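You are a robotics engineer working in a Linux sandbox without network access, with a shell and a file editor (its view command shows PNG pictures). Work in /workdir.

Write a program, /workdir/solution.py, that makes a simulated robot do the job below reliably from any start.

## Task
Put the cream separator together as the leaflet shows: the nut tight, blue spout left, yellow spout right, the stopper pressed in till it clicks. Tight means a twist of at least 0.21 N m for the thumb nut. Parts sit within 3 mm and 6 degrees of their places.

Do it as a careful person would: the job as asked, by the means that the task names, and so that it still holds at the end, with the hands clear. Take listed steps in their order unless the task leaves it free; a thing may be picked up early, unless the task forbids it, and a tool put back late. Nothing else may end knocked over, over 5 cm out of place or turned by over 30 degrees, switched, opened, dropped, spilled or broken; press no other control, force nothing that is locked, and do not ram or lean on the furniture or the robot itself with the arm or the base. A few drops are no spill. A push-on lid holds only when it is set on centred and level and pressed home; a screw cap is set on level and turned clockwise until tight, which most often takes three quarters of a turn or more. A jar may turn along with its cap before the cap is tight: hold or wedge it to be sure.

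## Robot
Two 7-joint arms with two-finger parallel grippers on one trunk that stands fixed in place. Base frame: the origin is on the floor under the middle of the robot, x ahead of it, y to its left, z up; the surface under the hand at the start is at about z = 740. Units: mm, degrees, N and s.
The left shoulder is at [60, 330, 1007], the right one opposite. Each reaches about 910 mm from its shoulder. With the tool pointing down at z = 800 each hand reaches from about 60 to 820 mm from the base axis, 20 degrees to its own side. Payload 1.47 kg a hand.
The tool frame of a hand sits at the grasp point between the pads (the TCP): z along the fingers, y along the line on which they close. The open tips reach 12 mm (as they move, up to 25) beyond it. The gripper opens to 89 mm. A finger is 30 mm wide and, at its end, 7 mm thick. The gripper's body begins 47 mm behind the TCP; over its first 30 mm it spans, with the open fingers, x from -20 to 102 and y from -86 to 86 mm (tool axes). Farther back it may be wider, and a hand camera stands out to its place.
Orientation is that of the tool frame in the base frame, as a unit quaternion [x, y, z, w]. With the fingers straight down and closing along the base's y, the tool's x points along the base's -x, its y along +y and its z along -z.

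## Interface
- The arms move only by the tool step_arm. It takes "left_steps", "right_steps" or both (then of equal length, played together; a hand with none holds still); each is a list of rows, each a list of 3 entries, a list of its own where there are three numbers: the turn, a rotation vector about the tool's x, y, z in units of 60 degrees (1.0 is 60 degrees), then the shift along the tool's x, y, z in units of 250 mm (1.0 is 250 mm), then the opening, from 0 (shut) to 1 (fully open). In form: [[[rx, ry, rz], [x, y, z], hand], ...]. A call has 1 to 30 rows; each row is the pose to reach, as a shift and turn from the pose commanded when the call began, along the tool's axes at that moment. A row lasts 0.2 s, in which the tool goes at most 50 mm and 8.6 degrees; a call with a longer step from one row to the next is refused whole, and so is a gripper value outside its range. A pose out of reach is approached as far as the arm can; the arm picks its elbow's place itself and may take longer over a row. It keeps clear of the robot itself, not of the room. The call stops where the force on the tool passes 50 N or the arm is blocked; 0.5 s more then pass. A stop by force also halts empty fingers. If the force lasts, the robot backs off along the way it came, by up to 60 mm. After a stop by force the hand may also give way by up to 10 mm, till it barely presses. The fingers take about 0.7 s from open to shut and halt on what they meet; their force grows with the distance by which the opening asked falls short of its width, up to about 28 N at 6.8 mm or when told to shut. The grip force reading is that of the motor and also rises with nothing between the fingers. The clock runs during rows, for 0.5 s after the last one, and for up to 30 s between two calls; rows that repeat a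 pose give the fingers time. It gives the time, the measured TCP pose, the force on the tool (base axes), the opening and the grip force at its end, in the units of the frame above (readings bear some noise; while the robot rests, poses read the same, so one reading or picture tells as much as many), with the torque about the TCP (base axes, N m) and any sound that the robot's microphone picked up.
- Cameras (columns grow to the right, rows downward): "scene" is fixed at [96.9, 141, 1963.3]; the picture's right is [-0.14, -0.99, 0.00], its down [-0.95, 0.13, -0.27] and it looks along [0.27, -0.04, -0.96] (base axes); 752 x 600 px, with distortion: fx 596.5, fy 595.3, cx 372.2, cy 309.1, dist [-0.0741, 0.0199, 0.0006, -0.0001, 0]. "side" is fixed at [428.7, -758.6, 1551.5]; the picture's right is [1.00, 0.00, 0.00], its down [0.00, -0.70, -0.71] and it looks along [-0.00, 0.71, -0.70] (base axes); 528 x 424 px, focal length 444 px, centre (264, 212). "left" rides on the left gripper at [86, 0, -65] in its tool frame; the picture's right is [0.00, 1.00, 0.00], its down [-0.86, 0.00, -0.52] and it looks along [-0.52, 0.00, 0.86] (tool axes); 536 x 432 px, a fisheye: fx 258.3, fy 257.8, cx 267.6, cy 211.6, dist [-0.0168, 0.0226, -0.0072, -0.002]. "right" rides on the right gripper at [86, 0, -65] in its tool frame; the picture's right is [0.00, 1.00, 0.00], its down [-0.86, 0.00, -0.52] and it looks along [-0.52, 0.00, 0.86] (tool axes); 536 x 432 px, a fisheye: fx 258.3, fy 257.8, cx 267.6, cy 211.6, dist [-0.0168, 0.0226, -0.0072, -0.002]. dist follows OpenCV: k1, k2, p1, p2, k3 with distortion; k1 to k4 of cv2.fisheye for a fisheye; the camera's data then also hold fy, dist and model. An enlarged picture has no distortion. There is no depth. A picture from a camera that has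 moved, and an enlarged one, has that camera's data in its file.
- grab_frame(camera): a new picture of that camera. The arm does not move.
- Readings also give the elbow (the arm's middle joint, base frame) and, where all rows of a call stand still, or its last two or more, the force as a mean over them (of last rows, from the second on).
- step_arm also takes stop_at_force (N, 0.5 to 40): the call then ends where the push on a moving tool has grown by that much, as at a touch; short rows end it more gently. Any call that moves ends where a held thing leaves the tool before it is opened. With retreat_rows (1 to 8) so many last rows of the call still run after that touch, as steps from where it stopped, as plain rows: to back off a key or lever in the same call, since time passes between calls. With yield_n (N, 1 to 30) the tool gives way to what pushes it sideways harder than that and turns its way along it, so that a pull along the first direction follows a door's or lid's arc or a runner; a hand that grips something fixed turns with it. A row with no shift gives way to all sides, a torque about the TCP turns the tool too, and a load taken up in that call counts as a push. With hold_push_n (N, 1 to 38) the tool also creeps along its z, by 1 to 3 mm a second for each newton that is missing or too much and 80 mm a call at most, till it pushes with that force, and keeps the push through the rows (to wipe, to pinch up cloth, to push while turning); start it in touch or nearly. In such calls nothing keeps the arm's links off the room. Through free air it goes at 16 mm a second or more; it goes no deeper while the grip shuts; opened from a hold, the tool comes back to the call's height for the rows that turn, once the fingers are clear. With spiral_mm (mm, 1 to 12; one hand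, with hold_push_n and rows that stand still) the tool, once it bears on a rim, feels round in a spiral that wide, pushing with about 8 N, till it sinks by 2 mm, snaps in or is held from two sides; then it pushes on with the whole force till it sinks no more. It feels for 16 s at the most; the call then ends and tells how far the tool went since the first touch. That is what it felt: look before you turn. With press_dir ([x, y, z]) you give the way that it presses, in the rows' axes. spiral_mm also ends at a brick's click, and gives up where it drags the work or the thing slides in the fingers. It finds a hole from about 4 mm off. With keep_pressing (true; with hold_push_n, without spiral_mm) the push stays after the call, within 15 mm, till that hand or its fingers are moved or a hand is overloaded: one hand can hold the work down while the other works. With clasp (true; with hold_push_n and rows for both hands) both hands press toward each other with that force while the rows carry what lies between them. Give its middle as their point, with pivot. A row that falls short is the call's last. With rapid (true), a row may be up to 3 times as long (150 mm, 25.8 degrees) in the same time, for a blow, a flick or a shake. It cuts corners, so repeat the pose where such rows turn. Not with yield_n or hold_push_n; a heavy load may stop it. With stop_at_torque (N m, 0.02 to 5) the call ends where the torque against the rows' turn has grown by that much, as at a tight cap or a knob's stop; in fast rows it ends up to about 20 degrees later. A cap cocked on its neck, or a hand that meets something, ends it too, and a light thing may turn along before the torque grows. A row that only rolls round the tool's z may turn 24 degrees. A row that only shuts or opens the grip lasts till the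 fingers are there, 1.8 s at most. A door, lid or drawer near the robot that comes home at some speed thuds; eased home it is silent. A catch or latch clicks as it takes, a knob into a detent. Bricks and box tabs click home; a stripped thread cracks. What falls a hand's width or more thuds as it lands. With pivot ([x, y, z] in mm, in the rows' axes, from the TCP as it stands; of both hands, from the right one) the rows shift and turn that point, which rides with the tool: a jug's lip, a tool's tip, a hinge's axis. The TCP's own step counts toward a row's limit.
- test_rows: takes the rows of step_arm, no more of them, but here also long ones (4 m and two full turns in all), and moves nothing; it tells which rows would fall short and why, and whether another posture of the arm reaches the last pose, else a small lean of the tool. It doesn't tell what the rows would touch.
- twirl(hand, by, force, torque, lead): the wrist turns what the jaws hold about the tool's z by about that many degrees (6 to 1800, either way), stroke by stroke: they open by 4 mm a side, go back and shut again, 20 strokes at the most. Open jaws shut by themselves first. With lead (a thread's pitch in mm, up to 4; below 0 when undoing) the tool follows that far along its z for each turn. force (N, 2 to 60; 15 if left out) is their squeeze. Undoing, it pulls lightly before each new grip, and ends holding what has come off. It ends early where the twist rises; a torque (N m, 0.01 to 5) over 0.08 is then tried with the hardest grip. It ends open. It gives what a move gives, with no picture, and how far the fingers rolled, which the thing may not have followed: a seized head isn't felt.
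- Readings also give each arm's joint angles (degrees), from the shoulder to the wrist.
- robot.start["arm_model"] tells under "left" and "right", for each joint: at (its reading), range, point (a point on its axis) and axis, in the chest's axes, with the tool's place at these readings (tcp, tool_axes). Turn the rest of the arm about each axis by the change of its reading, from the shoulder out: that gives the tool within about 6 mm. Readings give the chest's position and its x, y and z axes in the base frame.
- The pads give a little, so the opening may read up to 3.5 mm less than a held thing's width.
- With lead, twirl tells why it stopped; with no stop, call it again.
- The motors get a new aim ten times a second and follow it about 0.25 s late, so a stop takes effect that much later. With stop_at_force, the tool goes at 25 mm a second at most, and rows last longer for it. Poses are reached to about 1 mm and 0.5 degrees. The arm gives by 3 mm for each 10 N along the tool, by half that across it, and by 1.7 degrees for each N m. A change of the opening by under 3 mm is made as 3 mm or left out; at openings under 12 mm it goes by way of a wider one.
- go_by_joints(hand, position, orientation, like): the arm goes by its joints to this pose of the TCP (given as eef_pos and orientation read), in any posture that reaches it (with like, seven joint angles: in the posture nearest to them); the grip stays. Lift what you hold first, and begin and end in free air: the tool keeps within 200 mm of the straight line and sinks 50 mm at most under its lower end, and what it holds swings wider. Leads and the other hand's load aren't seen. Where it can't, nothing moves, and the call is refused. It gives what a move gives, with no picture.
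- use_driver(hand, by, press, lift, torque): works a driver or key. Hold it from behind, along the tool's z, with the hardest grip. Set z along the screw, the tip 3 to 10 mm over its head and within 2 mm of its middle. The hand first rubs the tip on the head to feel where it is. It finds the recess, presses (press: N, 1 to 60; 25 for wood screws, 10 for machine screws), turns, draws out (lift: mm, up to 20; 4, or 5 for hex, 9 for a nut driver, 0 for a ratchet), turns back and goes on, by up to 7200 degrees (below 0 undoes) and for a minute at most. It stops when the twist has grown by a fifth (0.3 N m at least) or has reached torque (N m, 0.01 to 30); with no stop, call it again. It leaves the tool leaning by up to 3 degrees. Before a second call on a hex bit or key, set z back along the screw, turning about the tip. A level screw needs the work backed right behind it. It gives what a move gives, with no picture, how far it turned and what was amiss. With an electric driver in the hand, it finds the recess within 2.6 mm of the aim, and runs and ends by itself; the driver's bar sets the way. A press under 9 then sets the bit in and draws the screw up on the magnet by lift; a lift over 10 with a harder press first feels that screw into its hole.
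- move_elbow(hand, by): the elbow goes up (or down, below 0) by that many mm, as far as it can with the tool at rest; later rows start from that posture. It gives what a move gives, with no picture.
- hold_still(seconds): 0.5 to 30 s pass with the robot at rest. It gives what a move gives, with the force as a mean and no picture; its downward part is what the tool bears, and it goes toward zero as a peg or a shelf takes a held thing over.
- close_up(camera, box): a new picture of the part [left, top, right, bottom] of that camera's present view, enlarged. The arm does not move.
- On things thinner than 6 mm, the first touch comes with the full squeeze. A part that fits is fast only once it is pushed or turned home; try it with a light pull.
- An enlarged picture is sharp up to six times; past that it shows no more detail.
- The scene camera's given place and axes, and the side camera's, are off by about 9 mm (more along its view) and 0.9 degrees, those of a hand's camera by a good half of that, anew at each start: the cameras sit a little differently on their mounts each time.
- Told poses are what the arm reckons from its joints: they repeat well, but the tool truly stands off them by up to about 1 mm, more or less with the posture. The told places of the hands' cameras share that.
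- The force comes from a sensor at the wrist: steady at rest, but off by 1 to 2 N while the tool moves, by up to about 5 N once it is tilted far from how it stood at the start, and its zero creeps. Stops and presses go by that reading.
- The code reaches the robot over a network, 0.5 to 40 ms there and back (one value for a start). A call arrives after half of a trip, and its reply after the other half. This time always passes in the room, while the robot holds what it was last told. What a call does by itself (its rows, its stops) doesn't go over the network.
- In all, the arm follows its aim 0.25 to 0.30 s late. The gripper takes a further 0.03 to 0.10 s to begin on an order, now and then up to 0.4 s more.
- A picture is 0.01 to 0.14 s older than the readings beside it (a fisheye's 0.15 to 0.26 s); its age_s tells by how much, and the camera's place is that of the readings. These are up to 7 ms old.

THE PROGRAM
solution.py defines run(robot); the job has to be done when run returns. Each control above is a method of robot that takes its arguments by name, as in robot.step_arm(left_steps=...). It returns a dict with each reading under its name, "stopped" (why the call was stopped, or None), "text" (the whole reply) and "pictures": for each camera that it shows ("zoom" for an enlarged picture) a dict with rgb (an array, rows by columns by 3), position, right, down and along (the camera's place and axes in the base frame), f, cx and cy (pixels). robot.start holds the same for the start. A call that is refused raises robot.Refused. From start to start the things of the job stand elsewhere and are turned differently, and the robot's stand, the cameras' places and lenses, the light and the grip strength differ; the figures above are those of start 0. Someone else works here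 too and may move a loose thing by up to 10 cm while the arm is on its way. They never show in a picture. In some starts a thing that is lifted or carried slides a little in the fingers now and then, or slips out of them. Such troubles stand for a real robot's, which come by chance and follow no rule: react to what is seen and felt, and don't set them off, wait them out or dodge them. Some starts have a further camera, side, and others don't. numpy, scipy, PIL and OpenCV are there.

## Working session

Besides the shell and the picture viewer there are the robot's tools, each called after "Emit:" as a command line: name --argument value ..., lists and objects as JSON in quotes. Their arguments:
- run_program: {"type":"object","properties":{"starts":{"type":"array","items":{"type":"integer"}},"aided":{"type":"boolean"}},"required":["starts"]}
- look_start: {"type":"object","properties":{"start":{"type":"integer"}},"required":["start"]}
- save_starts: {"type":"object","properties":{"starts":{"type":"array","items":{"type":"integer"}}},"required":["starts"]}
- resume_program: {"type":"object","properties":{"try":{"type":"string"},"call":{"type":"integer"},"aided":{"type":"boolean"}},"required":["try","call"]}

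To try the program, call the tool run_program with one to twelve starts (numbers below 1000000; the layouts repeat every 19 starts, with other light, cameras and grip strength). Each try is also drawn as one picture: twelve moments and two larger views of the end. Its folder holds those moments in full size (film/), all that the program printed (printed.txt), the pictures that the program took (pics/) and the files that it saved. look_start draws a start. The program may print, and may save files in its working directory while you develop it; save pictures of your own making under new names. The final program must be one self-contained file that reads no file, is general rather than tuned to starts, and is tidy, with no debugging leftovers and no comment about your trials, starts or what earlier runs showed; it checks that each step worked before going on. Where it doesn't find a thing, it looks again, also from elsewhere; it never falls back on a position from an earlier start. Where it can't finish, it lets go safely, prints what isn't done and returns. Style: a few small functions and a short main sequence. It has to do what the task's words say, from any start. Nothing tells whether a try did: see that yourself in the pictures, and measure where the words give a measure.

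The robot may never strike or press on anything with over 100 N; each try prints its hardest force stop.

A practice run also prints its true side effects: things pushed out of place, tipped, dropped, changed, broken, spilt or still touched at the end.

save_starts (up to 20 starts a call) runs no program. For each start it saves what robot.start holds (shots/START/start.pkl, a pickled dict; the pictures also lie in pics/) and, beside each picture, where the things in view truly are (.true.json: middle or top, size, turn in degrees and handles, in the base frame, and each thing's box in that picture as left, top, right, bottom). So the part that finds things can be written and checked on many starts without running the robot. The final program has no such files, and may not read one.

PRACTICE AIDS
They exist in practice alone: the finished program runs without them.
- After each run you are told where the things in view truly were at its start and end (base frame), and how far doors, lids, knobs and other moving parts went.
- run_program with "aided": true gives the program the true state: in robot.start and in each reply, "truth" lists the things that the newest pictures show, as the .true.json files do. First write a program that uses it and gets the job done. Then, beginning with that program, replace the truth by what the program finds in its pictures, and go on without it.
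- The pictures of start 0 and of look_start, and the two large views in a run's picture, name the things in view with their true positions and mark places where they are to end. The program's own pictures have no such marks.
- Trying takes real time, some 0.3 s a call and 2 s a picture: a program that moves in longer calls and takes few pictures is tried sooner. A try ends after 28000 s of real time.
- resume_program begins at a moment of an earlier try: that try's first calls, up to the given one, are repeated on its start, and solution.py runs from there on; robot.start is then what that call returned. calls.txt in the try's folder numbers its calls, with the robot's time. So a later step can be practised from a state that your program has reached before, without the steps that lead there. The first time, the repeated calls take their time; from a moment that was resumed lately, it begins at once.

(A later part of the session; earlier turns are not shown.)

```bash
cd /workdir && cat src/10_geom.py src/20_shapes.py src/30_vision.py src/40_find.py
```

```text
"""Puts the cream separator together with two arms and their hand cameras.

Lengths are in mm, angles in degrees and poses are 4 x 4 matrices. A part's own
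frame lies in the middle of its underside, with z along its axis.
"""
from dataclasses import dataclass
from itertools import combinations, product

import cv2
import numpy as np
from scipy.optimize import least_squares
from scipy.spatial import cKDTree
from scipy.spatial.transform import Rotation

TABLE = 740.0
HIGH = 1070.0  # a hand at this height clears everything on the table


class Trouble(Exception):
    """A step did not go as planned."""


# ---------------------------------------------------------------- geometry

def shift(x=0.0, y=0.0, z=0.0):
    pose = np.eye(4)
    pose[:3, 3] = x, y, z
    return pose


def turn(x=0.0, y=0.0, z=0.0):
    return motion([0, 0, 0, x, y, z])


def motion(values):
    """The poses for rows of (shift, rotation vector)."""
    values = np.array(values, float)
    poses = np.tile(np.eye(4), values.shape[:-1] + (1, 1))
    poses[..., :3, :3] = Rotation.from_rotvec(values[..., 3:], degrees=True).as_matrix()
    poses[..., :3, 3] = values[..., :3]
    return poses


def between(start, end):
    """The (shift, rotation vector) from one pose to another, in the axes of the first."""
    step = np.linalg.inv(start) @ end
    return np.r_[step[:3, 3], Rotation.from_matrix(step[:3, :3]).as_rotvec(degrees=True)]


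def moved(pose, points):
    return np.asarray(points, float) @ pose[:3, :3].T + pose[:3, 3]


def downward(yaw, tilt=0.0):
    """Fingers down, the camera on the side `yaw`; a positive tilt raises the camera."""
    return turn(z=yaw) @ turn(y=-tilt) @ turn(x=180)


def heading(vector):
    return np.degrees(np.arctan2(vector[1], vector[0]))


def wrap(angle):
    return (angle + 180) % 360 - 180


def lean(pose):
    return np.degrees(np.arccos(np.clip(pose[2, 2], -1, 1)))


def apart(a, b):
    """The level distance between two poses."""
    return np.linalg.norm(a[:2, 3] - b[:2, 3])


# ------------------------------------------------------------------ shapes

def circle(radius, height, count):
    """Points on a level circle, and its direction at each."""
    angle = np.arange(count) * 2 * np.pi / count
    x, y = np.cos(angle), np.sin(angle)
    return np.c_[radius * x, radius * y, np.full(count, height), -y, x, np.zeros(count)]


def line(start, end, spacing):
    """Points on a straight line, and its direction at each."""
    way = np.subtract(end, start)
    length = np.linalg.norm(way)
    along = np.arange(spacing / 2, length, spacing)[:, None] / length
    return np.c_[start + along * way, np.ones_like(along) * way / length]


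def box(low, high, spacing=5.0):
    """Points on the faces of a box."""
    ticks = [np.linspace(a, b, 1 + int(np.ceil((b - a) / spacing))) for a, b in zip(low, high)]
    points = np.array(list(product(*ticks)))
    return points[((points == low) | (points == high)).any(axis=1)]


class Shape:
    """A turned solid, given by the (radius, height) corners of its section.

    `outlines` are further edges, as level rectangles (x0, x1, y0, y1, z), `extras` are
    points on further solid pieces, and `colours` are (colour, points on it, points beside it).
    """

    def __init__(self, section, outlines=(), extras=(), colours=()):
        self.section, self.colours = np.array(section, float), colours
        self.radius, self.height = self.section.max(axis=0)
        self.spacing = 0.8 + self.radius / 20
        self.sides = list(zip(self.section, np.roll(self.section, -1, axis=0)))
        self.lines = [line((*a, z), (*b, z), self.spacing) for x0, x1, y0, y1, z in outlines
                      for a in ((x0, y0), (x1, y1)) for b in ((x0, y1), (x1, y0))]
        self.solid = np.zeros((int(5 * self.height) + 10, int(5 * self.radius) + 10), np.uint8)
        cv2.fillPoly(self.solid, [np.round(5 * self.section).astype(np.int32)], 1)
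        rings = [circle(r, h, 2 + int(2 * r))[:, :3] for a, b in self.sides
                 for r, h in np.linspace(a, b, 2 + int(np.linalg.norm(b - a) / 4))[1:]]
        self.skin = np.vstack([*rings, *extras])
        self.length = 2 * np.pi * self.section[:, 0].sum() + self.spacing * sum(map(len, self.lines))

    def edges(self, eye):
        """The points, with directions, on the edges that are seen from `eye`."""
        found = [circle(r, h, int(2 * np.pi * (r + 6) / self.spacing))
                 for r, h in self.section if r > 0]
        for (r0, h0), (r1, h1) in self.sides:
            across = (r0 * (h1 - h0) + (r1 - r0) * (eye[2] - h0))
            if abs(h1 - h0) > 3 and abs(across) < abs(h1 - h0) * np.hypot(*eye[:2]) and r0 + r1:
                graze = np.arccos(across / ((h1 - h0) * np.hypot(*eye[:2])))
                for angle in np.arctan2(eye[1], eye[0]) + np.array([graze, -graze]):
                    out = np.array([np.cos(angle), np.sin(angle)])
                    found.append(line((*r0 * out, h0), (*r1 * out, h1), self.spacing))
        found = np.vstack(found + self.lines)
        rays = eye - found[:, :3]
        rays /= np.linalg.norm(rays, axis=1, keepdims=True)
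        probes = found[:, None, :3] + rays[:, None] * np.arange(1, 2 * self.radius + self.height, 0.7)[:, None]
        cells = 5 * np.dstack([np.hypot(probes[..., 0], probes[..., 1]), probes[..., 2]])
        core = cv2.erode(self.solid, np.ones((3, 3)))
        hidden = cv2.remap(core, cells.astype(np.float32), None, cv2.INTER_NEAREST).any(axis=1)
        return found[~hidden]


def lipped(height, floor):
    """The section of a pan whose lip takes the next pan."""
    lip = [(49.7, -7), (54.1, -7), (54.1, 0), (52.7, 0), (51, -3), (51, -6), (47.7, -6)]
    return [(49.7, 1.5), *[(r, height + h) for r, h in lip], *floor]


def stripes(aside, heights):
    return np.array(list(product([0], (-aside, aside), heights)))


def spout(height):
    gutter = [(47.7, 3), (35.5, 3), (35.5, 18), (33.6, 18), (33.6, 0)]
    return Shape(lipped(height, gutter), extras=[box((55, -8, 10), (119, 8, 34))])


FOOT = Shape([(6.6, 0), (29, 0), (29, 10), (24.3, 10), (24.3, 17.5), (10.5, 26.1), (10.5, 30),
              (6.6, 30)])
RING = Shape([(25, 0), (29, 0), (29, 8), (25, 8)],
             colours=[("red", circle(27, 8, 40)[:, :3], circle(15, 4, 20)[:, :3])])
CONE = Shape([(0, 0), (23.5, 1), (10.5, 10.3), (10.5, 17.5), (6.6, 17.5), (6.7, 10)])
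HOOD = Shape([(0, 0), (29, 0), (29, 33), (13, 51), (13, 56), (6.6, 56), (6.7, 49.5), (0, 20)])
NUT = Shape([(5.2, 1.4), (14.8, 1), (14.8, 14), (13.9, 15), (5.3, 15)])
BLUE, YELLOW = spout(51), spout(48)
CHAMBER = Shape(lipped(42, [(47.7, 12), (24, 12), (24, 16), (21.4, 16), (21.4, 12), (0, 0)]))
FLOAT = Shape([(0, 0), (20, 2), (20, 12), (7, 13), (6.9, 22), (0, 22)])
TANK = Shape([(6, 0), (49.7, 1.5), (49.7, 11), (69.5, 26), (72, 75), (67.8, 75), (66.6, 27),
              (48.4, 12), (11, 12), (11, 24), (8, 24), (6.4, 21)])
STOPPER = Shape([(0, 0), (3.5, 0), (5.6, 4), (5.6, 11), (8.6, 12.3), (3.4, 14), (3.4, 63), (9, 63),
                 (11, 65), (11, 81), (9, 83), (0, 83)],
                colours=[("brass", stripes(1.5, range(2, 58, 2)), stripes(8, range(20, 54, 2))),
                         ("black", stripes(6, range(66, 82, 2)), stripes(17, range(66, 82, 2)))])
BLOCK = Shape([(0, 22), (6.2, 22)], [(-30, 30, -30, 30, 22)], [box((-30, -30, 0), (30, 30, 22), 3)])
BASE = Shape([(0, 12), (55.8, 44), (56, 56), (52.8, 56), (51, 54), (51, 50), (12, 50), (12, 53),
              (6, 54), (6, 122), (5, 124.5), (5, 140), (3.9, 141.1), (0, 141.1)],
             [(-66, 138, -84, 84, 12), (-60, -46.5, 46.5, 80.5, 12),
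              (-60, -46.5, -80.5, -46.5, 12)],
             [box((-66, -84, 0), (138, 84, 12), 4), box((0, -30, 12), (132, 30, 42)),
              box((98, -68, 40), (122, 15, 60)), box((98, -68, 60), (122, -44, 96))])
LEAFLET = np.array([(0.42 * z, y, z) for y in range(-210, 211, 6) for z in range(0, 270, 6)])


# ------------------------------------------------------------------ vision

def camera_pose(data):
    pose = shift(*data["position"])
    pose[:3, :3] = np.transpose([data["right"], data["down"], data["along"]])
    return pose


def blur(image, sigma):
    return cv2.GaussianBlur(image, (0, 0), sigma)


def edge_field(rgb):
    """For each pixel, how much of an edge it is, times the cosine and sine of twice its angle."""
    image = blur(np.sqrt(rgb.astype(np.float32) + 20), 0.8)
    slope = cv2.Scharr(image, -1, 0, 1) - 1j * cv2.Scharr(image, -1, 1, 0)
    doubled = (slope ** 2).sum(axis=2) / 1024
    strength = np.sqrt(np.abs(doubled)) + 1e-6
    doubled /= strength * (blur(strength, 3) + 0.06)
    field = np.dstack([doubled.real, doubled.imag]).astype(np.float32)
    return field - blur(field, 7)


def sample(image, pixels):
    return cv2.remap(image, pixels.astype(np.float32), None, cv2.INTER_LINEAR)


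def blueness(rgb):
    red, green, blue = cv2.split(blur(rgb.astype(np.float32), 0.8) + 8)
    return np.log(blue / np.minimum(red, green))


def ramp(values, low, high):
    return np.clip((values - low) / (high - low), 0, 1).astype(np.float32)


class Picture:
    """An enlarged picture from a hand camera."""

    def __init__(self, data, arm):
        self.rgb, self.arm = data["rgb"], arm
        self.lens = np.array([[data["f"], 0, data["cx"] - 0.5], [0, data["f"], data["cy"] - 0.5],
                              [0, 0, 1]])
        self.camera = arm.pose @ arm.mount
        self.window = np.linalg.inv(self.camera) @ camera_pose(data)
        self.blueness = blueness(self.rgb)
        field = edge_field(self.rgb)
        self.fields = blur(field, 2.5), blur(field, 1.2), field

    @property
    def pose(self):
        return self.camera @ self.arm.mount_error @ self.window

    def pixels(self, points, poses=np.eye(4)):
        """Where the points of a thing show, for one or many poses of it."""
        matrix = (self.lens @ (np.linalg.inv(self.pose) @ poses)[..., :3, :]).astype(np.float32)
        rays = matrix.reshape(-1, 4) @ np.c_[points, np.ones(len(points))].astype(np.float32).T
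        depth = np.maximum(rays[2::3], 1e-3)
        return cv2.merge([rays[0::3] / depth, rays[1::3] / depth])

    def points(self, pixels, height=TABLE):
        """Where pixels lie on a level plane."""
        pose = self.pose
        rays = np.c_[pixels, np.ones(len(pixels))] @ (pose[:3, :3] @ np.linalg.inv(self.lens)).T
        return pose[:3, 3] + rays * (height - pose[2, 3]) / rays[:, 2:]

    def shows(self, points):
        pixels = self.pixels(points)[0]
        return ((pixels > 2) & (pixels < np.array(self.rgb.shape[1::-1]) - 3)).all(axis=1)

    def plan(self, corner, size, step, height=TABLE):
        """A level plane as seen from straight above; columns run along x and rows along y."""
        plane = np.array([[step, 0, corner[0]], [0, step, corner[1]], [0, 0, height], [0, 0, 1]])
        matrix = self.lens @ np.linalg.inv(self.pose)[:3] @ plane
        return cv2.warpPerspective(self.rgb, matrix, (size, size), borderMode=cv2.BORDER_REPLICATE,
                                   flags=cv2.INTER_LINEAR | cv2.WARP_INVERSE_MAP)

    def extent(self, size):
        """The corner, size and step of a plan that covers this picture."""
        middle = self.points([self.lens[:2, 2]])[0]
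        half = 1.2 * np.linalg.norm(middle - self.pose[:3, 3]) * self.lens[0, 2] / self.lens[0, 0]
        return middle[:2] - half, size, 2 * half / size

    def tint(self):
        """How much bluer (above 0) or yellower than the table each pixel is."""
        return self.blueness - self.arm.wood

    def paint(self, colour):
        """How clearly, from 0 to 1, each pixel has this colour."""
        red, green, _ = cv2.split(self.rgb.astype(np.float32))
        if colour == "black":
            return ramp(np.maximum(red, green), 80, 45)
        if colour == "red":
            return ramp(red / (green + 8), 1.5, 2.0)
        if colour == "brass":
            return ramp(self.tint(), -0.1, -0.45)
        return ramp(self.tint(), 0.12, 0.22) * ramp(green, 70, 100)

    def agreement(self, edges, poses, level):
        """How well each edge point, at each pose, lies along an edge of this picture."""
        pixels = self.pixels(edges[:, :3], poses)
        x, y = cv2.split(self.pixels(edges[:, :3] + edges[:, 3:], poses) - pixels)
        cosine, sine = cv2.split(sample(self.fields[level], pixels))
        return (cosine * (x * x - y * y) + 2 * sine * x * y) / (x * x + y * y + 1e-6)


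def grain(picture):
    """Marks on the table top: their places, pixels and descriptions."""
    corner, size, step = picture.extent(700)
    plan = cv2.cvtColor(picture.plan(corner, size, step), cv2.COLOR_RGB2GRAY)
    sift = cv2.SIFT_create(2500, contrastThreshold=0.008, enable_precise_upscale=True)
    marks, descriptions = sift.detectAndCompute(plan, None)
    places = np.array([(*corner + step * np.array(mark.pt), TABLE) for mark in marks])
    inside = picture.shows(places)
    return places[inside], picture.pixels(places[inside])[0], descriptions[inside]


def calibrate(arm, pictures):
    """Finds how the camera sits on its mount, so that all views of the table top agree."""
    pairs = []
    for (one, a), (other, b) in combinations([(p, grain(p)) for p in pictures], 2):
        same = [(m.queryIdx, m.trainIdx) for m, rival in cv2.BFMatcher().knnMatch(a[2], b[2], k=2)
                if m.distance < 0.75 * rival.distance
                and np.linalg.norm(a[0][m.queryIdx] - b[0][m.trainIdx]) < 35]
        if len(same) > 12:
            first, second = np.transpose(same)
            pairs.append((one, a[1][first], other, b[1][second]))

    def misfit(error):
        arm.mount_error = motion(error)
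        return np.concatenate([(p.points(a) - q.points(b))[:, :2].ravel() for p, a, q, b in pairs]
                              + [error / (20, 20, 20, 2, 2, 2)])

    error = np.zeros(6)
    for tolerance in (5.0, 1.5, 0.5):
        error = least_squares(misfit, error, loss="cauchy", f_scale=tolerance).x
    arm.mount_error = motion(error)
    arm.wood = np.median(np.hstack([sample(p.blueness, a[None]) for p, a, _, _ in pairs]))


def search(score, pose, spread, pivot=None, tries=1500):
    """The pose with the best score within `spread` (shifts and turns, in the pivot's frame)."""
    pivot = shift(*pose[:3, 3]) if pivot is None else pivot
    random = np.random.default_rng(0)
    guesses = random.uniform(-1, 1, (tries, 6)) * random.uniform(0.3, 1, (tries, 1)) ** 0.3
    guesses[0] = 0
    stride = 1.5 * tries ** (-1 / np.count_nonzero(spread))
    for level, keep in zip((0, 0, 1, 1, 1, 2, 2, 2, 2, 2), (40, 30, 20, 20, 15, 12, 10, 8, 8, 1)):
        poses = pivot @ motion(guesses * spread) @ np.linalg.inv(pivot) @ pose
        scores = score(poses, level)
        best = guesses[np.argsort(-scores)[:keep]]
        a, b, c = best[random.integers(keep, size=(3, tries // 5))]
        bred = a + random.uniform(0, 0.8, (len(a), 1)) * (b - c) * (random.random((len(a), 1)) < 0.5)
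        bred += random.normal(0, stride, a.shape) * random.random((len(a), 1))
        guesses, stride = np.clip(np.vstack([best, bred]), -1, 1), 0.7 * stride
    return poses[scores.argmax()], scores.max()


def fit(shape, pictures, pose, spread, pivot=None, tries=1500):
    """The pose at which a shape's edges lie best on those of the pictures, and how well."""
    views = []
    for picture in pictures:
        edges = shape.edges(moved(np.linalg.inv(pose), picture.pose[:3, 3]))
        inside = picture.shows(moved(pose, edges[:, :3]))
        if inside.mean() > 0.6:
            views.append((picture, edges[inside], [picture.paint(c) for c, _, _ in shape.colours]))
    if not views:
        return pose, 0.0

    def score(poses, level):
        total = 0
        for picture, edges, paints in views:
            total += picture.agreement(edges, poses, level).mean(axis=1)
            facing = poses @ turn(z=heading(moved(np.linalg.inv(pose), picture.pose[:3, 3])))
            for paint, (_, on, beside) in zip(paints, shape.colours):
                total += 0.5 * (sample(paint, picture.pixels(on, facing)).mean(axis=1)
                                - sample(paint, picture.pixels(beside, facing)).mean(axis=1) - 0.3)
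        return total / len(views)

    return search(score, pose, spread, pivot, tries)


def refit(shape, pictures, pose, usual, utmost, pivot):
    """Like fit, but goes beyond the usual spread only where that is clearly better."""
    near = fit(shape, pictures, pose, usual, pivot)
    far = fit(shape, pictures, pose, utmost, pivot, 8000)
    far = fit(shape, pictures, far[0], np.multiply(utmost, 0.3), pivot, 3000)
    return far if far[1] > 1.12 * near[1] else near


# ---------------------------------------------------------- finding things

SURE = 12.0  # the evidence from which a thing counts as seen


@dataclass(eq=False)
class Thing:
    shape: Shape
    pose: np.ndarray
    score: float
    name: str = ""

    @property
    def middle(self):
        return moved(self.pose, (0, 0, self.shape.height / 2))

    @property
    def evidence(self):
        """The score, weighted so that long outlines count for more than short ones."""
        return self.score * np.sqrt(self.shape.length)

    @property
    def skin(self):
        return moved(self.pose, self.shape.skin)


def summits(votes, count, floor):
    """The (column, row) of the highest local maxima."""
    rows, columns = np.nonzero((votes >= cv2.dilate(votes, np.ones((15, 15)))) & (votes > floor))
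    return np.c_[columns, rows][np.argsort(-votes[rows, columns])[:count]]


def find_upright(shape, pictures, count, turned=0.0):
    """The likeliest places of a shape that stands on the table."""
    rims, guesses = Shape(shape.section), []
    for picture in pictures:
        v, u = np.mgrid[:picture.rgb.shape[0]:2, :picture.rgb.shape[1]:2]
        votes, tiles = np.zeros(u.shape, np.float32), u // 110 * 10 + v // 110
        for tile in (tiles == number for number in np.unique(tiles)):
            places = picture.points(np.c_[u[tile], v[tile]])
            edges = rims.edges(picture.pose[:3, 3] - places.mean(axis=0))
            edges = edges[::1 + len(edges) // 150]
            votes[tile] = picture.agreement(edges, motion(np.c_[places, 0 * places]), 1).mean(axis=1)
        for spot in summits(votes, count, 0.13):
            guess = shift(*picture.points([2 * spot])[0])
            if all(apart(guess, other) > 3 for other in guesses):
                guesses.append(guess)
    return [Thing(shape, *fit(shape, pictures, guess, (5, 5, 0, 0, 0, turned),
                              tries=1200 if turned else 150)) for guess in guesses]


def find_stopper(pictures):
    """The likeliest poses of the stopper, lying or standing, with its knob on a dark spot."""
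    found = []
    for picture in pictures:
        scale = picture.lens[0, 0] / (picture.pose[2, 3] - TABLE)
        dark, guesses = picture.paint("black"), []
        for spot in summits(blur(dark, 5 * scale) - blur(dark, 14 * scale), 8, 0.2):
            for height, poses in ((84, [np.eye(4)]),
                                  (11, [turn(z=yaw) @ turn(y=88) for yaw in range(0, 360, 30)])):
                knob = shift(*picture.points([spot], TABLE + height)[0])
                guesses += [fit(STOPPER, [picture], knob @ pose @ shift(z=-73), (4, 4, 0, 0, 0, 18),
                                knob, 400) for pose in poses]
        for pose, _ in sorted(guesses, key=lambda guess: -guess[1])[:2]:
            knob = shift(*moved(pose, (0, 0, 73))) @ turn(z=heading(pose[:3, 2]))
            spread = (5, 5, 8, 0, 16, 8) if lean(pose) > 45 else (3, 3, 0, 0, 0, 0)
            found.append(Thing(STOPPER, *fit(STOPPER, pictures, pose, spread, knob, 3000)))
    return sorted(found, key=lambda thing: -thing.score)[:1]


def tint(pictures, points):
    """How much bluer (above 0) or yellower than the table the points look from most above."""
    values = np.zeros(len(points))
    for picture in sorted(pictures, key=lambda p: -apart(p.pose, shift(*points.mean(axis=0)))):
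        values = np.where(picture.shows(points), sample(picture.tint(), picture.pixels(points))[0],
                          values)
    return values


def find_tube(pictures, pose, sign):
    """Turns a spout's pose so that x runs along its blue (sign 1) or yellow (-1) tube."""
    fan = np.vstack([circle(r, 37 - 0.15 * r, 360)[:, :3] for r in range(70, 116, 5)])
    colour = np.clip(sign * tint(pictures, moved(pose, fan)) - 0.45, 0, 0.3) / 0.3
    around = colour.reshape(-1, 360).mean(axis=0)
    yaw = np.argmax(sum(np.roll(around, k) * (10 - abs(k)) for k in range(-9, 10)))
    return pose @ turn(z=yaw), around[yaw]


def find_leaflet(pictures, base):
    """The pose of the middle of the leaflet's front edge, which stands behind the base."""
    def border(inset):
        return np.vstack([line((0.45 * inset, -210, inset), (0.45 * inset, 210, inset), 4)]
                         + [line((0, y, 0), (54, y, 120), 4) for y in (inset - 210, 210 - inset)])

    inner, outer = (np.vstack([border(side * inset)[:, :3] for inset in (3, 7, 15, 40)])
                    for side in (1, -1))
    papers = [(picture, picture.paint("white") - 0.5) for picture in pictures]

    def score(poses, _):
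        return sum(sample(paper, p.pixels(inner, poses)).mean(axis=1)
                   - sample(paper, p.pixels(outer, poses)).mean(axis=1) for p, paper in papers)

    return search(score, base @ shift(300, 250), (130, 250, 0, 0, 0, 25), tries=4000)[0]


NAMES = {FOOT: "bowl foot", RING: "rubber ring", CONE: "steel cone", HOOD: "bowl hood",
         NUT: "thumb nut", BLUE: "blue spout", YELLOW: "yellow spout", CHAMBER: "float chamber",
         FLOAT: "milk float", TANK: "milk tank", STOPPER: "tank stopper", BLOCK: "tap block"}


def identify(thing, pictures):
    """Names a thing, by its colour where the shape does not tell."""
    thing.name = NAMES[thing.shape]
    if thing.shape in (BLUE, YELLOW):
        thing.pose, colour = find_tube(pictures, thing.pose, 1 if thing.shape is BLUE else -1)
        thing.score *= colour > 0.4
    elif thing.shape is CONE:
        skirt = moved(thing.pose, circle(17, 5.5, 40)[:, :3])
        if np.median(tint(pictures, skirt)) < -0.2:
            thing.name = "brass cone"


def find_things(pictures, shapes=NAMES):
    """All loose things in the pictures; where two claim one place, the better founded wins."""
    found = find_stopper(pictures) if STOPPER in shapes else []
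    for shape in (shape for shape in shapes if shape is not STOPPER):
        found += find_upright(shape, pictures, 8 if shape in (CONE, BLOCK) else 4,
                              45 * (shape is BLOCK))
    found = [thing for thing in found if thing.evidence > SURE]
    for thing in found:
        identify(thing, pictures)
    things = []
    for thing in sorted(found, key=lambda thing: -thing.evidence):
        if thing.score and not any(overlap(thing, other) for other in things):
            things.append(thing)
    return things


def overlap(one, other):
    gap = np.linalg.norm((one.middle - other.middle)[:2])
    return gap < 0.9 * (one.shape.radius + other.shape.radius)
```

```bash
cd /workdir && cat src/50_arm.py src/60_bench.py src/70_plan.py src/hook.py dev/off.py dev/lm.py src/mk.sh
```

```text
# -------------------------------------------------------------------- arms

def finger_length(width):
    """How far the finger tips reach beyond the TCP at this opening."""
    return np.sqrt(55.0 ** 2 - (width / 2 - 8.9) ** 2) - 30.0


def raised(pose, height):
    """The pose, lifted to a height unless it is above that already."""
    return shift(z=max(0.0, height - pose[2, 3])) @ pose


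class Arm:
    def __init__(self, robot, side):
        self.robot, self.side = robot, side
        self.sign = 1 if side == "left" else -1
        self.shoulder = np.array([60.0, 330.0 * self.sign, 1007.0])
        self.home = shift(400, self.shoulder[1], HIGH) @ downward(0)
        self.heard_snap = False
        self.read(robot.hold_still(seconds=0.5))
        self.opening = self.width
        self.lens = robot.grab_frame(camera=side)["pictures"][side]
        self.mount = np.linalg.inv(self.pose) @ camera_pose(self.lens)
        self.mount_error = np.eye(4)
        self.wood = None  # the blueness of the table in this hand's camera
        self.base = None  # the separator's base as this arm measures it
        self.taken_at = None  # where the hand gripped what it holds

    def read(self, reply):
        self.pose = shift(*reply[self.side + "_eef_pos"])
        self.pose[:3, :3] = Rotation.from_quat(reply[self.side + "_orientation"]).as_matrix()
        self.width = reply[self.side + "_width"]
        self.joints = reply[self.side + "_joint angles"]
        self.heard_snap |= "snap" in str(reply.get("heard"))
        if "left the tool" in str(reply["stopped"]):
            self.taken_at = None
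            raise Trouble("it slipped out of the fingers")
        return reply["stopped"]

    def twist(self, pose):
        """About how far the last joint is from its middle at this pose."""
        return wrap(heading(pose[:3, 1]) + 90 - heading(pose[:3, 3] - self.shoulder))

    def strain(self, pose):
        """A cost that grows as the arm is stretched, folded or twisted toward its limits."""
        shoulder = moved(np.linalg.inv(pose), self.shoulder)
        span = np.hypot(np.hypot(*shoulder[:2]) - 76, shoulder[2] + 247)
        return (np.interp(span, (130, 190, 260, 600, 635, 650), (60, 8, 0, 0, 4, 100))
                + np.interp(abs(self.twist(pose)), (0, 110, 150, 175), (0, 1, 6, 100)))

    def path(self, start, goal, stride=40.0, swing=7.5):
        """Poses on a straight line to the goal, turning the way that the wrist allows."""
        wrist = self.sign * self.joints[6] if start is self.pose else 0.0
        ends, twists = (start, goal), (wrist + wrap(self.twist(start) - wrist), self.twist(goal))
        yaws = [t + heading(p[:3, 3] - self.shoulder) for t, p in zip(twists, ends)]
        leans = [turn(z=-y) @ shift(*-p[:3, 3]) @ p for y, p in zip(yaws, ends)]
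        way, tip, spin = goal[:3, 3] - start[:3, 3], between(*leans)[3:], yaws[1] - yaws[0]
        count = 1 + int(max(np.linalg.norm(way) / stride, (np.linalg.norm(tip) + abs(spin)) / swing))
        return [shift(*start[:3, 3] + s * way) @ turn(z=yaws[0] + s * spin) @ leans[0]
                @ turn(*s * tip) for s in np.arange(1, count + 1) / count]

    def rows(self, poses):
        steps = [between(self.pose, pose) for pose in poses]
        return {self.side + "_steps": [[(s[3:] / 60).tolist(), (s[:3] / 250).tolist(),
                                        min(1.0, self.opening / 89)] for s in steps]}

    def play(self, poses, **options):
        return self.read(self.robot.step_arm(**self.rows(poses), **options))

    def reaches(self, *stations):
        """Whether the arm can go through all these poses in turn."""
        poses = [pose for start, goal in zip((self.pose, *stations), stations)
                 for pose in self.path(start, goal, 300, 60)]
        try:
            return "fall short" not in self.robot.test_rows(**self.rows(poses))["text"]
        except self.robot.Refused:
            return False

    def move(self, goal, stride=40.0):
        """Goes through free air to a pose."""
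        for _ in range(6):
            stopped = self.play(self.path(self.pose, goal, stride)[:22])
            if np.abs(between(self.pose, goal)).max() < 2:
                return
            if stopped:
                raise Trouble(stopped)
        raise Trouble(f"the {self.side} arm fell short of a pose")

    def rise(self, height):
        if self.pose[2, 3] < height - 3:
            self.move(raised(self.pose, height), 20)

    def travel(self, goal, height):
        """Goes up to a height, across, and down to the goal."""
        self.rise(height)
        self.move(raised(goal, height))
        if goal[2, 3] < height:
            self.move(goal, 25)

    def feel(self, goal, force):
        """Goes slowly to a pose until something resists; gives the distance left."""
        self.play(self.path(self.pose, goal, 10), stop_at_force=force)
        return np.linalg.norm(goal[:3, 3] - self.pose[:3, 3])

    def push(self, force, rows, **options):
        """Presses straight down for so many rows."""
        self.play([self.pose] * rows, hold_push_n=force, press_dir=(-self.pose[2, :3]).tolist(),
                  **options)

    def jaws(self, opening):
        self.opening = opening
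        if opening:
            self.taken_at = None
        self.play([self.pose])

    def seize(self, width):
        """Shuts the fingers on a thing of about this width."""
        self.jaws(0)
        if not max(1, width - 4) < self.width < width + 3:
            raise Trouble(f"the fingers shut to {self.width} mm and not to {width} mm")
        self.taken_at = self.pose

    def over(self, x, y, height, twist=0.0):
        """The pose that puts the camera over a point, with a free view straight down."""
        hand = downward(heading((x, y, 0) - self.shoulder) + twist, 16)
        return shift(*(x, y) - (hand @ self.mount)[:2, 3], height) @ hand

    def snap(self, point, radius):
        """An enlarged picture of the surroundings of a point."""
        self.read(self.robot.hold_still(seconds=0.5))
        ray = moved(np.linalg.inv(self.pose @ self.mount @ self.mount_error), point)
        aside, size = np.hypot(*ray[:2]) + 1e-6, np.array(self.lens["rgb"].shape[1::-1])
        middle = ray[:2] / aside * np.arctan2(aside, ray[2]) * self.lens["f"]
        half = int(np.clip(self.lens["f"] * np.arctan(radius / np.linalg.norm(ray)), 45, 200))
        u, v = np.clip(middle + (self.lens["cx"], self.lens["cy"]), half, size - 1 - half)
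        frame = [int(u) - half, int(v) - half, int(u) + half, int(v) + half]
        return Picture(self.robot.close_up(camera=self.side, box=frame)["pictures"]["zoom"], self)


# --------------------------------------------------------------- the bench

class Bench:
    """Both arms, and what they have seen of the table."""

    def __init__(self, robot):
        self.arms = Arm(robot, "left"), Arm(robot, "right")
        self.base = self.leaflet = None
        self.loose, self.built = [], []

    @property
    def top(self):
        """The height of the separator as it stands now."""
        return max([TABLE + BASE.height] + [thing.skin[:, 2].max() for thing in self.built])

    @property
    def clear(self):
        """The height at which an empty hand passes over the separator."""
        return self.top + 65

    def other(self, arm):
        return self.arms[arm is self.arms[0]]

    def nearest(self, *poses):
        return min(self.arms, key=lambda arm: max(apart(shift(*arm.shoulder), p) for p in poses))

    def park(self, arm):
        if np.abs(between(arm.pose, arm.home)).max() > 10:
            arm.travel(arm.home, self.clear)

    def use(self, arm):
        """Gets the other arm out of this one's way."""
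        self.park(self.other(arm))
        return arm

    def view(self, arm, x, y, height, twist=0.0):
        """A picture from above a point, or from as near to that as the arm gets with ease."""
        outward = (np.array([x, y]) - arm.shoulder[:2]) / apart(shift(x, y), shift(*arm.shoulder))
        poses = {d: arm.over(*(x, y) + d * outward, height, twist) for d in range(-300, 201, 20)}
        self.use(arm).opening = 89
        arm.travel(poses[min(poses, key=lambda d: arm.strain(poses[d]) + abs(d) / 20)], self.clear)
        return arm.snap((x, y, TABLE), 0.54 * (height + 87 - TABLE))

    def overview(self, arm):
        """Pictures of this arm's side of the table."""
        return [self.view(arm, *moved(self.base, (x, y * arm.sign, 0))[:2], HIGH, twist * arm.sign)
                for x, y, twist in ((-80, 160, -70), (160, 160, 10), (160, 400, 0), (-80, 400, 70))]

    def find_base(self):
        for arm, x, y in product(self.arms, (480, 620, 340), (30, 250)):
            found = find_upright(BASE, [self.view(arm, x, y * arm.sign, HIGH, -50 * arm.sign)], 5, 30)
            if any(thing.score > 0.4 for thing in found):
                return max(found, key=lambda thing: thing.score).pose
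        raise Trouble("the separator's base is nowhere to be seen")

    def survey(self):
        """Finds the base, calibrates both cameras on the table's grain and maps the table."""
        self.base, everything = self.find_base(), []
        for arm in self.arms:
            arm.home[1, 3] = arm.sign * max(330, arm.sign * self.base[1, 3] + 370)
        for arm in self.arms:
            wide = self.overview(arm)
            close = [self.view(arm, *self.base[:2, 3] + (0, 0.5 * twist), self.clear - 15, twist)
                     for twist in (100 * arm.sign, 0, -100 * arm.sign)]
            calibrate(arm, wide + close)
            arm.base, score = fit(BASE, close, self.base, (20, 20, 0, 0, 0, 3), tries=4000)
            if score < 0.4:
                raise Trouble(f"the {arm.side} camera's views of the base do not agree")
            everything += wide
        self.base = self.arms[0].base
        self.leaflet = find_leaflet(everything, self.base)
        self.note(everything)

    def on_free_table(self, thing):
        x, y, _ = moved(np.linalg.inv(self.leaflet), thing.middle)
        return not (x > 0 and abs(y) < 215) and apart(thing.pose, self.base) > 60

    def note(self, pictures, wanted=None):
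        """Brings the map up to date with these pictures; gives the things that they show."""
        used = [thing.shape for thing in self.built]
        shapes = [shape for shape in NAMES if used.count(shape) < (4 if shape is CONE else 1)]
        seen = list(filter(self.on_free_table, find_things(pictures, shapes)))
        self.loose = seen + [old for old in self.loose if not any(overlap(old, new) for new in seen)]
        return [thing for thing in seen if thing.name == wanted]

    def search_views(self, name):
        """Pictures of where a thing was last seen, then of the surroundings, then of everything."""
        known = [thing for thing in self.loose if thing.name == name]
        if known:
            last = max(known, key=lambda thing: thing.evidence)
            self.loose.remove(last)
            arm = self.nearest(last.pose, self.base)
            for dx, dy, twist in ((0, 0, 0), (60, -80, -50), (-60, 80, 50)):
                yield [self.view(arm, *last.middle[:2] + (dx, dy), self.clear + 15, twist)]
        for arm in self.arms:
            yield self.overview(arm)

    def locate(self, name):
        for pictures in self.search_views(name):
            for thing in self.note(pictures, name):
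                return thing, pictures
        raise Trouble("it is nowhere to be seen")

    def obstacles(self, but):
        clouds = [thing.skin for thing in self.loose + self.built if thing is not but]
        tube = [but.skin[np.hypot(*but.shape.skin[:, :2].T) > but.shape.radius + 0.5]]
        return cKDTree(np.vstack(clouds + tube + [moved(self.base, BASE.skin),
                                                  moved(self.leaflet, LEAFLET)]))


# ---------------------------------------------------------- choosing grips

@dataclass
class Grip:
    """How a part is held."""
    width: float  # of the part between the fingers
    height: float  # of the finger tips over the part's underside
    slack: float  # how much lower a tilted finger's corner may reach
    wall: float = 0.0  # the radius of the wall that is pinched, or 0 to grip across the axis
    tilts: tuple = (0, 8, -8, 15, -15, 22, -22)

    def hand(self, yaw, tilt, side=1):
        """The hand's pose in the part's frame."""
        height = self.height + max(0.0, 15 * abs(np.sin(np.radians(tilt))) - self.slack)
        ahead = 15 * np.cos(np.radians(tilt)) if tilt > 25 else 0.0  # pinch with one corner
        return (turn(z=yaw) @ shift(ahead, side * self.wall, height) @ downward(0, tilt)
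                @ shift(z=-finger_length(self.width)))


GRIPS = {FOOT: Grip(48.6, 12, 1), RING: Grip(4.5, 1.8, 0, 26.5, (35,)), CONE: Grip(21, 11.5, 6),
         HOOD: Grip(58, 14, 9), NUT: Grip(30, 3, 1), FLOAT: Grip(14, 13.7, 0.5),
         BLUE: Grip(9, 34, 9, 50), YELLOW: Grip(9, 31, 9, 50), CHAMBER: Grip(9, 25, 9, 50),
         TANK: Grip(4.5, 58, 9, 69), STOPPER: Grip(22, 65, 9)}
SHAFT_WIDTH = 7.0
PLAY = 14.0  # how much wider than a part the fingers open


def crowding(obstacles, opening):
    """A function that gives a cost for how near the hand comes to anything at a pose."""
    half, tip = opening / 2, finger_length(max(0, opening - PLAY))
    finger = np.vstack([box((-15, half, tip - 17), (15, half + 7, tip), 4),
                        box((-15, half, -15), (15, half + 11, tip - 17), 6),
                        box((-18, half, -47), (18, half + 22, -15), 9)])
    body = np.vstack([box((-22, -70, -80), (22, 70, -47), 12),
                      box((22, -20, -90), (104, 20, -47), 12),
                      *[circle(50, z, 20)[:, :3] for z in range(-320, -79, 16)]])
    points = np.vstack([finger, finger * (1, -1, 1), body])
    margin = np.r_[np.zeros(2 * len(finger)), np.full(len(body), 8)]

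    def cost(pose):
        hand = moved(pose, points)
        gap = (obstacles.query(hand, distance_upper_bound=30)[0] - margin).min()
        gap = min(gap, hand[margin > 0, 2].min() - TABLE - 8)
        outboard = np.abs(hand[:, 1]).max() - max(abs(pose[1, 3]) + 75, 480)
        return np.interp(gap, (1, 3.5, 6, 10, 20), (100, 30, 8, 2, 0)) + max(0, outboard) / 4

    return cost


def first_reachable(bench, options, stations):
    """The cheapest of the (cost, arm, ...) options whose stations the arm can go through."""
    for cost, arm, *choice in sorted(options, key=lambda option: option[0])[:60]:
        if cost < 100 and bench.use(arm).reaches(*stations(*choice)):
            return (arm, *choice)
    raise Trouble("no hand can get at it")


def choose_grip(bench, thing, seat):
    """An arm, its pose in the part's frame, and how the part is turned on its seat."""
    grip, options = GRIPS[thing.shape], []
    crowded = crowding(bench.obstacles(thing), grip.width + PLAY)
    yaws = np.arange(0, 360, 15)
    lifts = [raised(pose, bench.top + 20) for pose in (thing.pose, seat)]
    for tilt, side in product(grip.tilts, (1, -1) if grip.wall else (1,)):
        hands = [grip.hand(yaw, tilt, side) for yaw in yaws]
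        cramped = [np.array([crowded(pose @ hand) for hand in hands])
                   for pose in (thing.pose, shift(z=15) @ seat)]
        for arm in bench.arms:
            take, put = (np.array([max(arm.strain(low @ hand), arm.strain(high @ hand))
                                   for hand in hands]) for low, high in zip((thing.pose, seat), lifts))
            take += cramped[0] + abs(tilt) / 4 + 2 * (arm is not bench.nearest(thing.pose, seat))
            put += (cramped[1] - cramped[1].min()) / 4
            for k, hand in enumerate(hands):
                m = k if thing.shape in (BLUE, YELLOW) else put.argmin()
                options.append((take[k] + put[m], arm, hand, turn(z=yaws[m] - yaws[k])))
    return first_reachable(bench, options, lambda hand, spin: [
        pose @ hand for pose in (lifts[0], thing.pose, lifts[0], lifts[1] @ spin, seat @ spin)])


def choose_shaft_grip(bench, thing):
    """An arm and its pose in the frame of the lying stopper."""
    crowded, options = crowding(bench.obstacles(thing), SHAFT_WIDTH + PLAY), []
    to_tip = heading(-thing.pose[:3, 2])
    for arm, along, about, tilt in product(bench.arms, (34, 40, 46), (0, 180), GRIPS[STOPPER].tilts):
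        x, y, z = moved(thing.pose, (0, 0, along))
        z = max(z - 6, TABLE + 2 + 15 * abs(np.sin(np.radians(tilt))))
        hand = shift(x, y, z) @ downward(to_tip + about, tilt) @ shift(z=-finger_length(SHAFT_WIDTH))
        cost = crowded(hand) + max(arm.strain(hand), arm.strain(raised(hand, bench.clear)))
        options.append((cost + abs(tilt) / 4 + about / 30 + along / 6, arm, hand))
    arm, hand = first_reachable(bench, options, lambda hand: [raised(hand, bench.clear), hand])
    return arm, np.linalg.inv(thing.pose) @ hand



# ---- dev hook
import pickle as _pk, time as _time, sys as _sys, traceback as _tb, builtins as _b
_LOG=[]; _OUT=[]; _SUM=[]; _S={}
def _f(a,n=1): return '['+' '.join(f'{x:.{n}f}' for x in np.ravel(a))+']'
def print(*a):
    s=' '.join(map(str,a)); _OUT.append('!! '+s+f' (call {SPY.n}, pic {len(_LOG)-1})'); _SUM.append(s[:70])
def _true(th):
    n=NAMES[th.shape].split()[-1] if th.shape is CONE else NAMES[th.shape]
    c=moved(th.pose,(32.2*(th.shape in(BLUE,YELLOW)),0,th.shape.height/2))
    T=[t for t in SPY.truth or [] if n in t['name']]
    if not T: return ''
    t=min(T,key=lambda t:np.linalg.norm(t['centre']-c)); return f" err{_f(c-t['centre'])} lean{lean(th.pose):.0f}/{t['tilt']}"
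def dbg(tag,*a,**k):
    if tag=='step': _S['b']=a[1]; s=f'== {a[0].name} call {SPY.n} t {SPY.last["time_s"]:.0f} cpu {_time.process_time():.0f}'
    elif tag=='survey':
        b=a[0]; _S['b']=b; s='survey '+' '.join(_f(x.base[:2,3])+f'{heading(x.base[:3,0]):.1f}' for x in b.arms)+f' leaf{_f(b.leaflet[:2,3],0)} '+' '.join(f'{t.name[:2]}{t.name[-3:]}{t.evidence:.0f}' for t in b.loose)
    elif tag=='plan': s=f' plan {a[0].side} '+' '.join(f'tw{a[0].twist(p):.0f} tilt{np.degrees(np.arcsin(p[2,0])):.0f} {_f(p[:3,3],0)}' for p in a[1:])
    elif a and isinstance(a[0],Thing):
        piv=a[2] if len(a)>2 else shift(*a[1][:3,3]); d=between(piv,a[0].pose@np.linalg.inv(a[1])@piv)
        s=f' {tag} p{len(_LOG)-1} ev{a[0].evidence:.0f} d{_f(d)}'+_true(a[0])
        _LOG[-1].setdefault('fits',[]).append((NAMES[a[0].shape],a[0].pose,a[1])); _LOG[-1]['tag']=tag+' '+NAMES[a[0].shape]
    else: s=f' {tag} '+' '.join(_f(x) if isinstance(x,np.ndarray) else str(x)[:60] for x in a)
    _OUT.append(s+''.join(f' {x}{y}' for x,y in k.items()))
class _Spy:
    def __init__(s,r): s._r=r; s.start=r.start; s.Refused=r.Refused; s.last=r.start; s.n=0; s.truth=None; s.elbow=0; s.low=2000
    def __getattr__(s,k):
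        f=getattr(s._r,k)
        def g(**kw):
            s.n+=1
            r=f(**kw)
            if 'left_eef_pos' in r: s.last=r; s.elbow=max(s.elbow*(s.n>12),r['left_elbow'][1]); s.low=min(s.low,r['left_elbow'][2],r['right_elbow'][2])
            if k=='test_rows' and 'short' in r['text']: _OUT.append('  test: '+r['text'][:150])
            if r.get('heard') or (r['stopped'] and 'as was asked' not in r['stopped'] and k!='twirl'): _OUT.append(f'  call {s.n}: {r.get("heard")} {str(r["stopped"])[:110]}')
            if k=='close_up':
                p=dict(r['pictures']['zoom']); p['rgb']=cv2.imencode('.png',p['rgb'][...,::-1])[1]
                arm=_sys._getframe(1).f_locals['self']; s.truth=r.get('truth')
                _LOG.append(dict(tag=_sys._getframe(2).f_code.co_name,call=s.n,side=kw['camera'],pic=p,truth=r.get('truth'),cal=dict(mount_error=arm.mount_error,wood=arm.wood,base=arm.base),mount=arm.mount,rd={a:b for a,b in s.last.items() if a.startswith(kw['camera'])}))
            return r
        return g
_run=run
def run(robot):
    global SPY
    SPY=_Spy(robot); t=_time.time()
    try: _run(SPY)
    except Exception: _OUT.append(_tb.format_exc()); _SUM.append('CRASH '+_tb.format_exc()[-300:])
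    finally:
        _pk.dump(_LOG,open('log.pkl','wb')); open('dbg.txt','w').write('\n'.join(_OUT)+'\n')
        b=_S.get('b'); _b.print(' | '.join(_SUM),'| base',b and _f(b.base[:2,3],0),'elbow',round(SPY.elbow),round(SPY.low),'real',round(_time.time()-t))
import sys,glob,pickle,time,types
src=''.join(open(f).read() for f in sorted(glob.glob('/workdir/src/[0-9]*.py')))
open('/workdir/dev/core.py','w').write(src)
from core import *
np.set_printoptions(precision=2,suppress=True,linewidth=190)
class FArm:
    def __init__(s,side):
        s.side=side; s.mount=shift(86,0,-65); s.mount[:3,:3]=np.array([[0,1,0],[-.8554,0,-.518],[-.518,0,.8554]]).T; s.mount_error=np.eye(4)
def load(run,idx=None):
    L=pickle.load(open(glob.glob(f'/workdir/runs/{run}/log.pkl')[0],'rb')); A={s:FArm(s) for s in('left','right')}; P=[]
    for i,l in enumerate(L):
        if l['side'] not in A or (idx is not None and i not in idx): P.append(None); continue
        a=A[l['side']]; d=dict(l['pic']); a.mount=l.get('mount',a.mount); a.heard_snap=False; l.get('rd',{}).update(stopped=None)
        if 'rd' in l:
            d['rgb']=np.ascontiguousarray(cv2.imdecode(d['rgb'],1)[...,::-1]); Arm.read(a,l['rd'])
        else: a.pose=shift(*l['p']); a.pose[:3,:3]=l['R']; a.width=l['w']
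        p=Picture(d,a); p.truth=l['truth']; p.tag=l['tag']; p.hand=a.pose; p.w=a.width; p.fits=l.get('fits',[]); P.append(p)
    for l in L:
        for k,v in l.get('cal',{}).items(): setattr(A[l['side']],k,v)
    return A,P
def draw(p,items,k=1):
    im=cv2.resize(p.rgb,None,fx=k,fy=k,interpolation=cv2.INTER_CUBIC)
    for sh,T in items:
        e=sh.edges(moved(np.linalg.inv(T),p.pose[:3,3])) if isinstance(sh,Shape) else sh
        for u,v in (p.pixels(e[:,:3],T)[0]+.5)*k:
            if 0<=u<im.shape[1]-1 and 0<=v<im.shape[0]-1: im[int(v-.5):int(v+1.5),int(u-.5):int(u+1.5)]=(0,255,0)
    return im
def mont(ims,cols,sz=None):
    ims=[cv2.resize(i,(sz,sz),interpolation=cv2.INTER_AREA) if sz else i for i in ims]
    while len(ims)%cols: ims.append(ims[0]*0)
    cv2.imwrite('/workdir/dev/a.png',np.vstack([np.hstack(ims[k:k+cols]) for k in range(0,len(ims),cols)])[...,::-1])
SH={'bowl foot':FOOT,'rubber ring':RING,'steel cone':CONE,'brass cone':CONE,'bowl hood':HOOD,'thumb nut':NUT,'blue spout':BLUE,'yellow spout':YELLOW,'float chamber':CHAMBER,'milk float':FLOAT,'milk tank':TANK,'tank stopper':STOPPER,'tap block':BLOCK}
def tpose(t):
    return shift(*t['centre'][:2],t['foot_top_z'][0])@turn(z=t['yaw'])@shift(-32.2 if 'spout' in t['name'] else 0)
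def refine(sh,obs,w=1.5):
    "per corner: best (r,h) and strength"
    out=[]
    for r,h in sh.section:
        if r==0: continue
        D=np.array(list(product(np.arange(-w,w+.01,.1),repeat=2))); S=np.zeros(len(D)); n=0
        for p,T in obs:
            e=sh.edges(moved(np.linalg.inv(T),p.pose[:3,3])); e=e[(abs(np.hypot(e[:,0],e[:,1])-r)<1e-3)&(abs(e[:,2]-h)<1e-3)]
            if len(e)<4: continue
            M=np.tile(np.eye(4),(len(D),1,1)); M[:,0,0]=M[:,1,1]=1+D[:,0]/r; M[:,2,3]=D[:,1]
            S+=p.agreement(e,T@M,2).sum(1); n+=len(e)
        if n: k=S.argmax(); out.append(f'({r:g},{h:g}){S[len(D)//2]/n:.1f}>({r+D[k,0]:.1f},{h+D[k,1]:.1f}){S[k]/n:.1f}')
    return ' '.join(out)
def peaks(sh,obs,R,H,n=14):
    from scipy.ndimage import maximum_filter
    Rg,Hg=np.meshgrid(np.arange(*R,.2),np.arange(*H,.2)); M=np.tile(np.eye(4),(Rg.size,1,1)); M[:,0,0]=M[:,1,1]=Rg.ravel()/30; M[:,2,3]=Hg.ravel()
    e=circle(30,0,90); S=0
    for p,T in obs: S=S+np.concatenate([np.maximum(p.agreement(e,T@M[k:k+20000],2)-.6,0).mean(1) for k in range(0,len(M),20000)])/len(obs)
    S=S.reshape(Rg.shape); pk=sorted(map(tuple,np.argwhere(S==maximum_filter(S,9))),key=lambda k:-S[k])[:n]
    return ' '.join(f'({Rg[k]:.1f},{Hg[k]:.1f}):{S[k]:.2f}' for k in pk)
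import sys,pickle,re,cv2,numpy as np,glob
L=pickle.load(open(glob.glob(f'/workdir/runs/{sys.argv[1]}/log.pkl')[0],'rb')); cols=int(sys.argv[3]); sz=int(sys.argv[4])
ims=[]
for i,l in enumerate(L):
    if re.search(sys.argv[2],f"{i} {l['tag']}"):
        im=l['pic']['rgb']
        if im.ndim<3: im=cv2.imdecode(im,1)[...,::-1]
        im=im[::-1,::-1] if l['side'] in('left','right') else im
        o=cv2.resize(im,(sz,sz),interpolation=cv2.INTER_AREA); cv2.putText(o,f"{i} {l['tag']}",(3,14),0,.5,(0,255,0)); ims.append(o)
while len(ims)%cols: ims.append(ims[0]*0)
cv2.imwrite('/workdir/dev/a.png',np.vstack([np.hstack(ims[k:k+cols]) for k in range(0,len(ims),cols)])[...,::-1])
#!/bin/bash
cd /workdir
if [ "$1" = final ]; then cat src/[0-9]*.py | grep -v '# DEV$' > solution.py; else cat src/[0-9]*.py $1 src/hook.py > solution.py; fi
python -c "import solution" && rm -rf __pycache__ && wc -l solution.py
```

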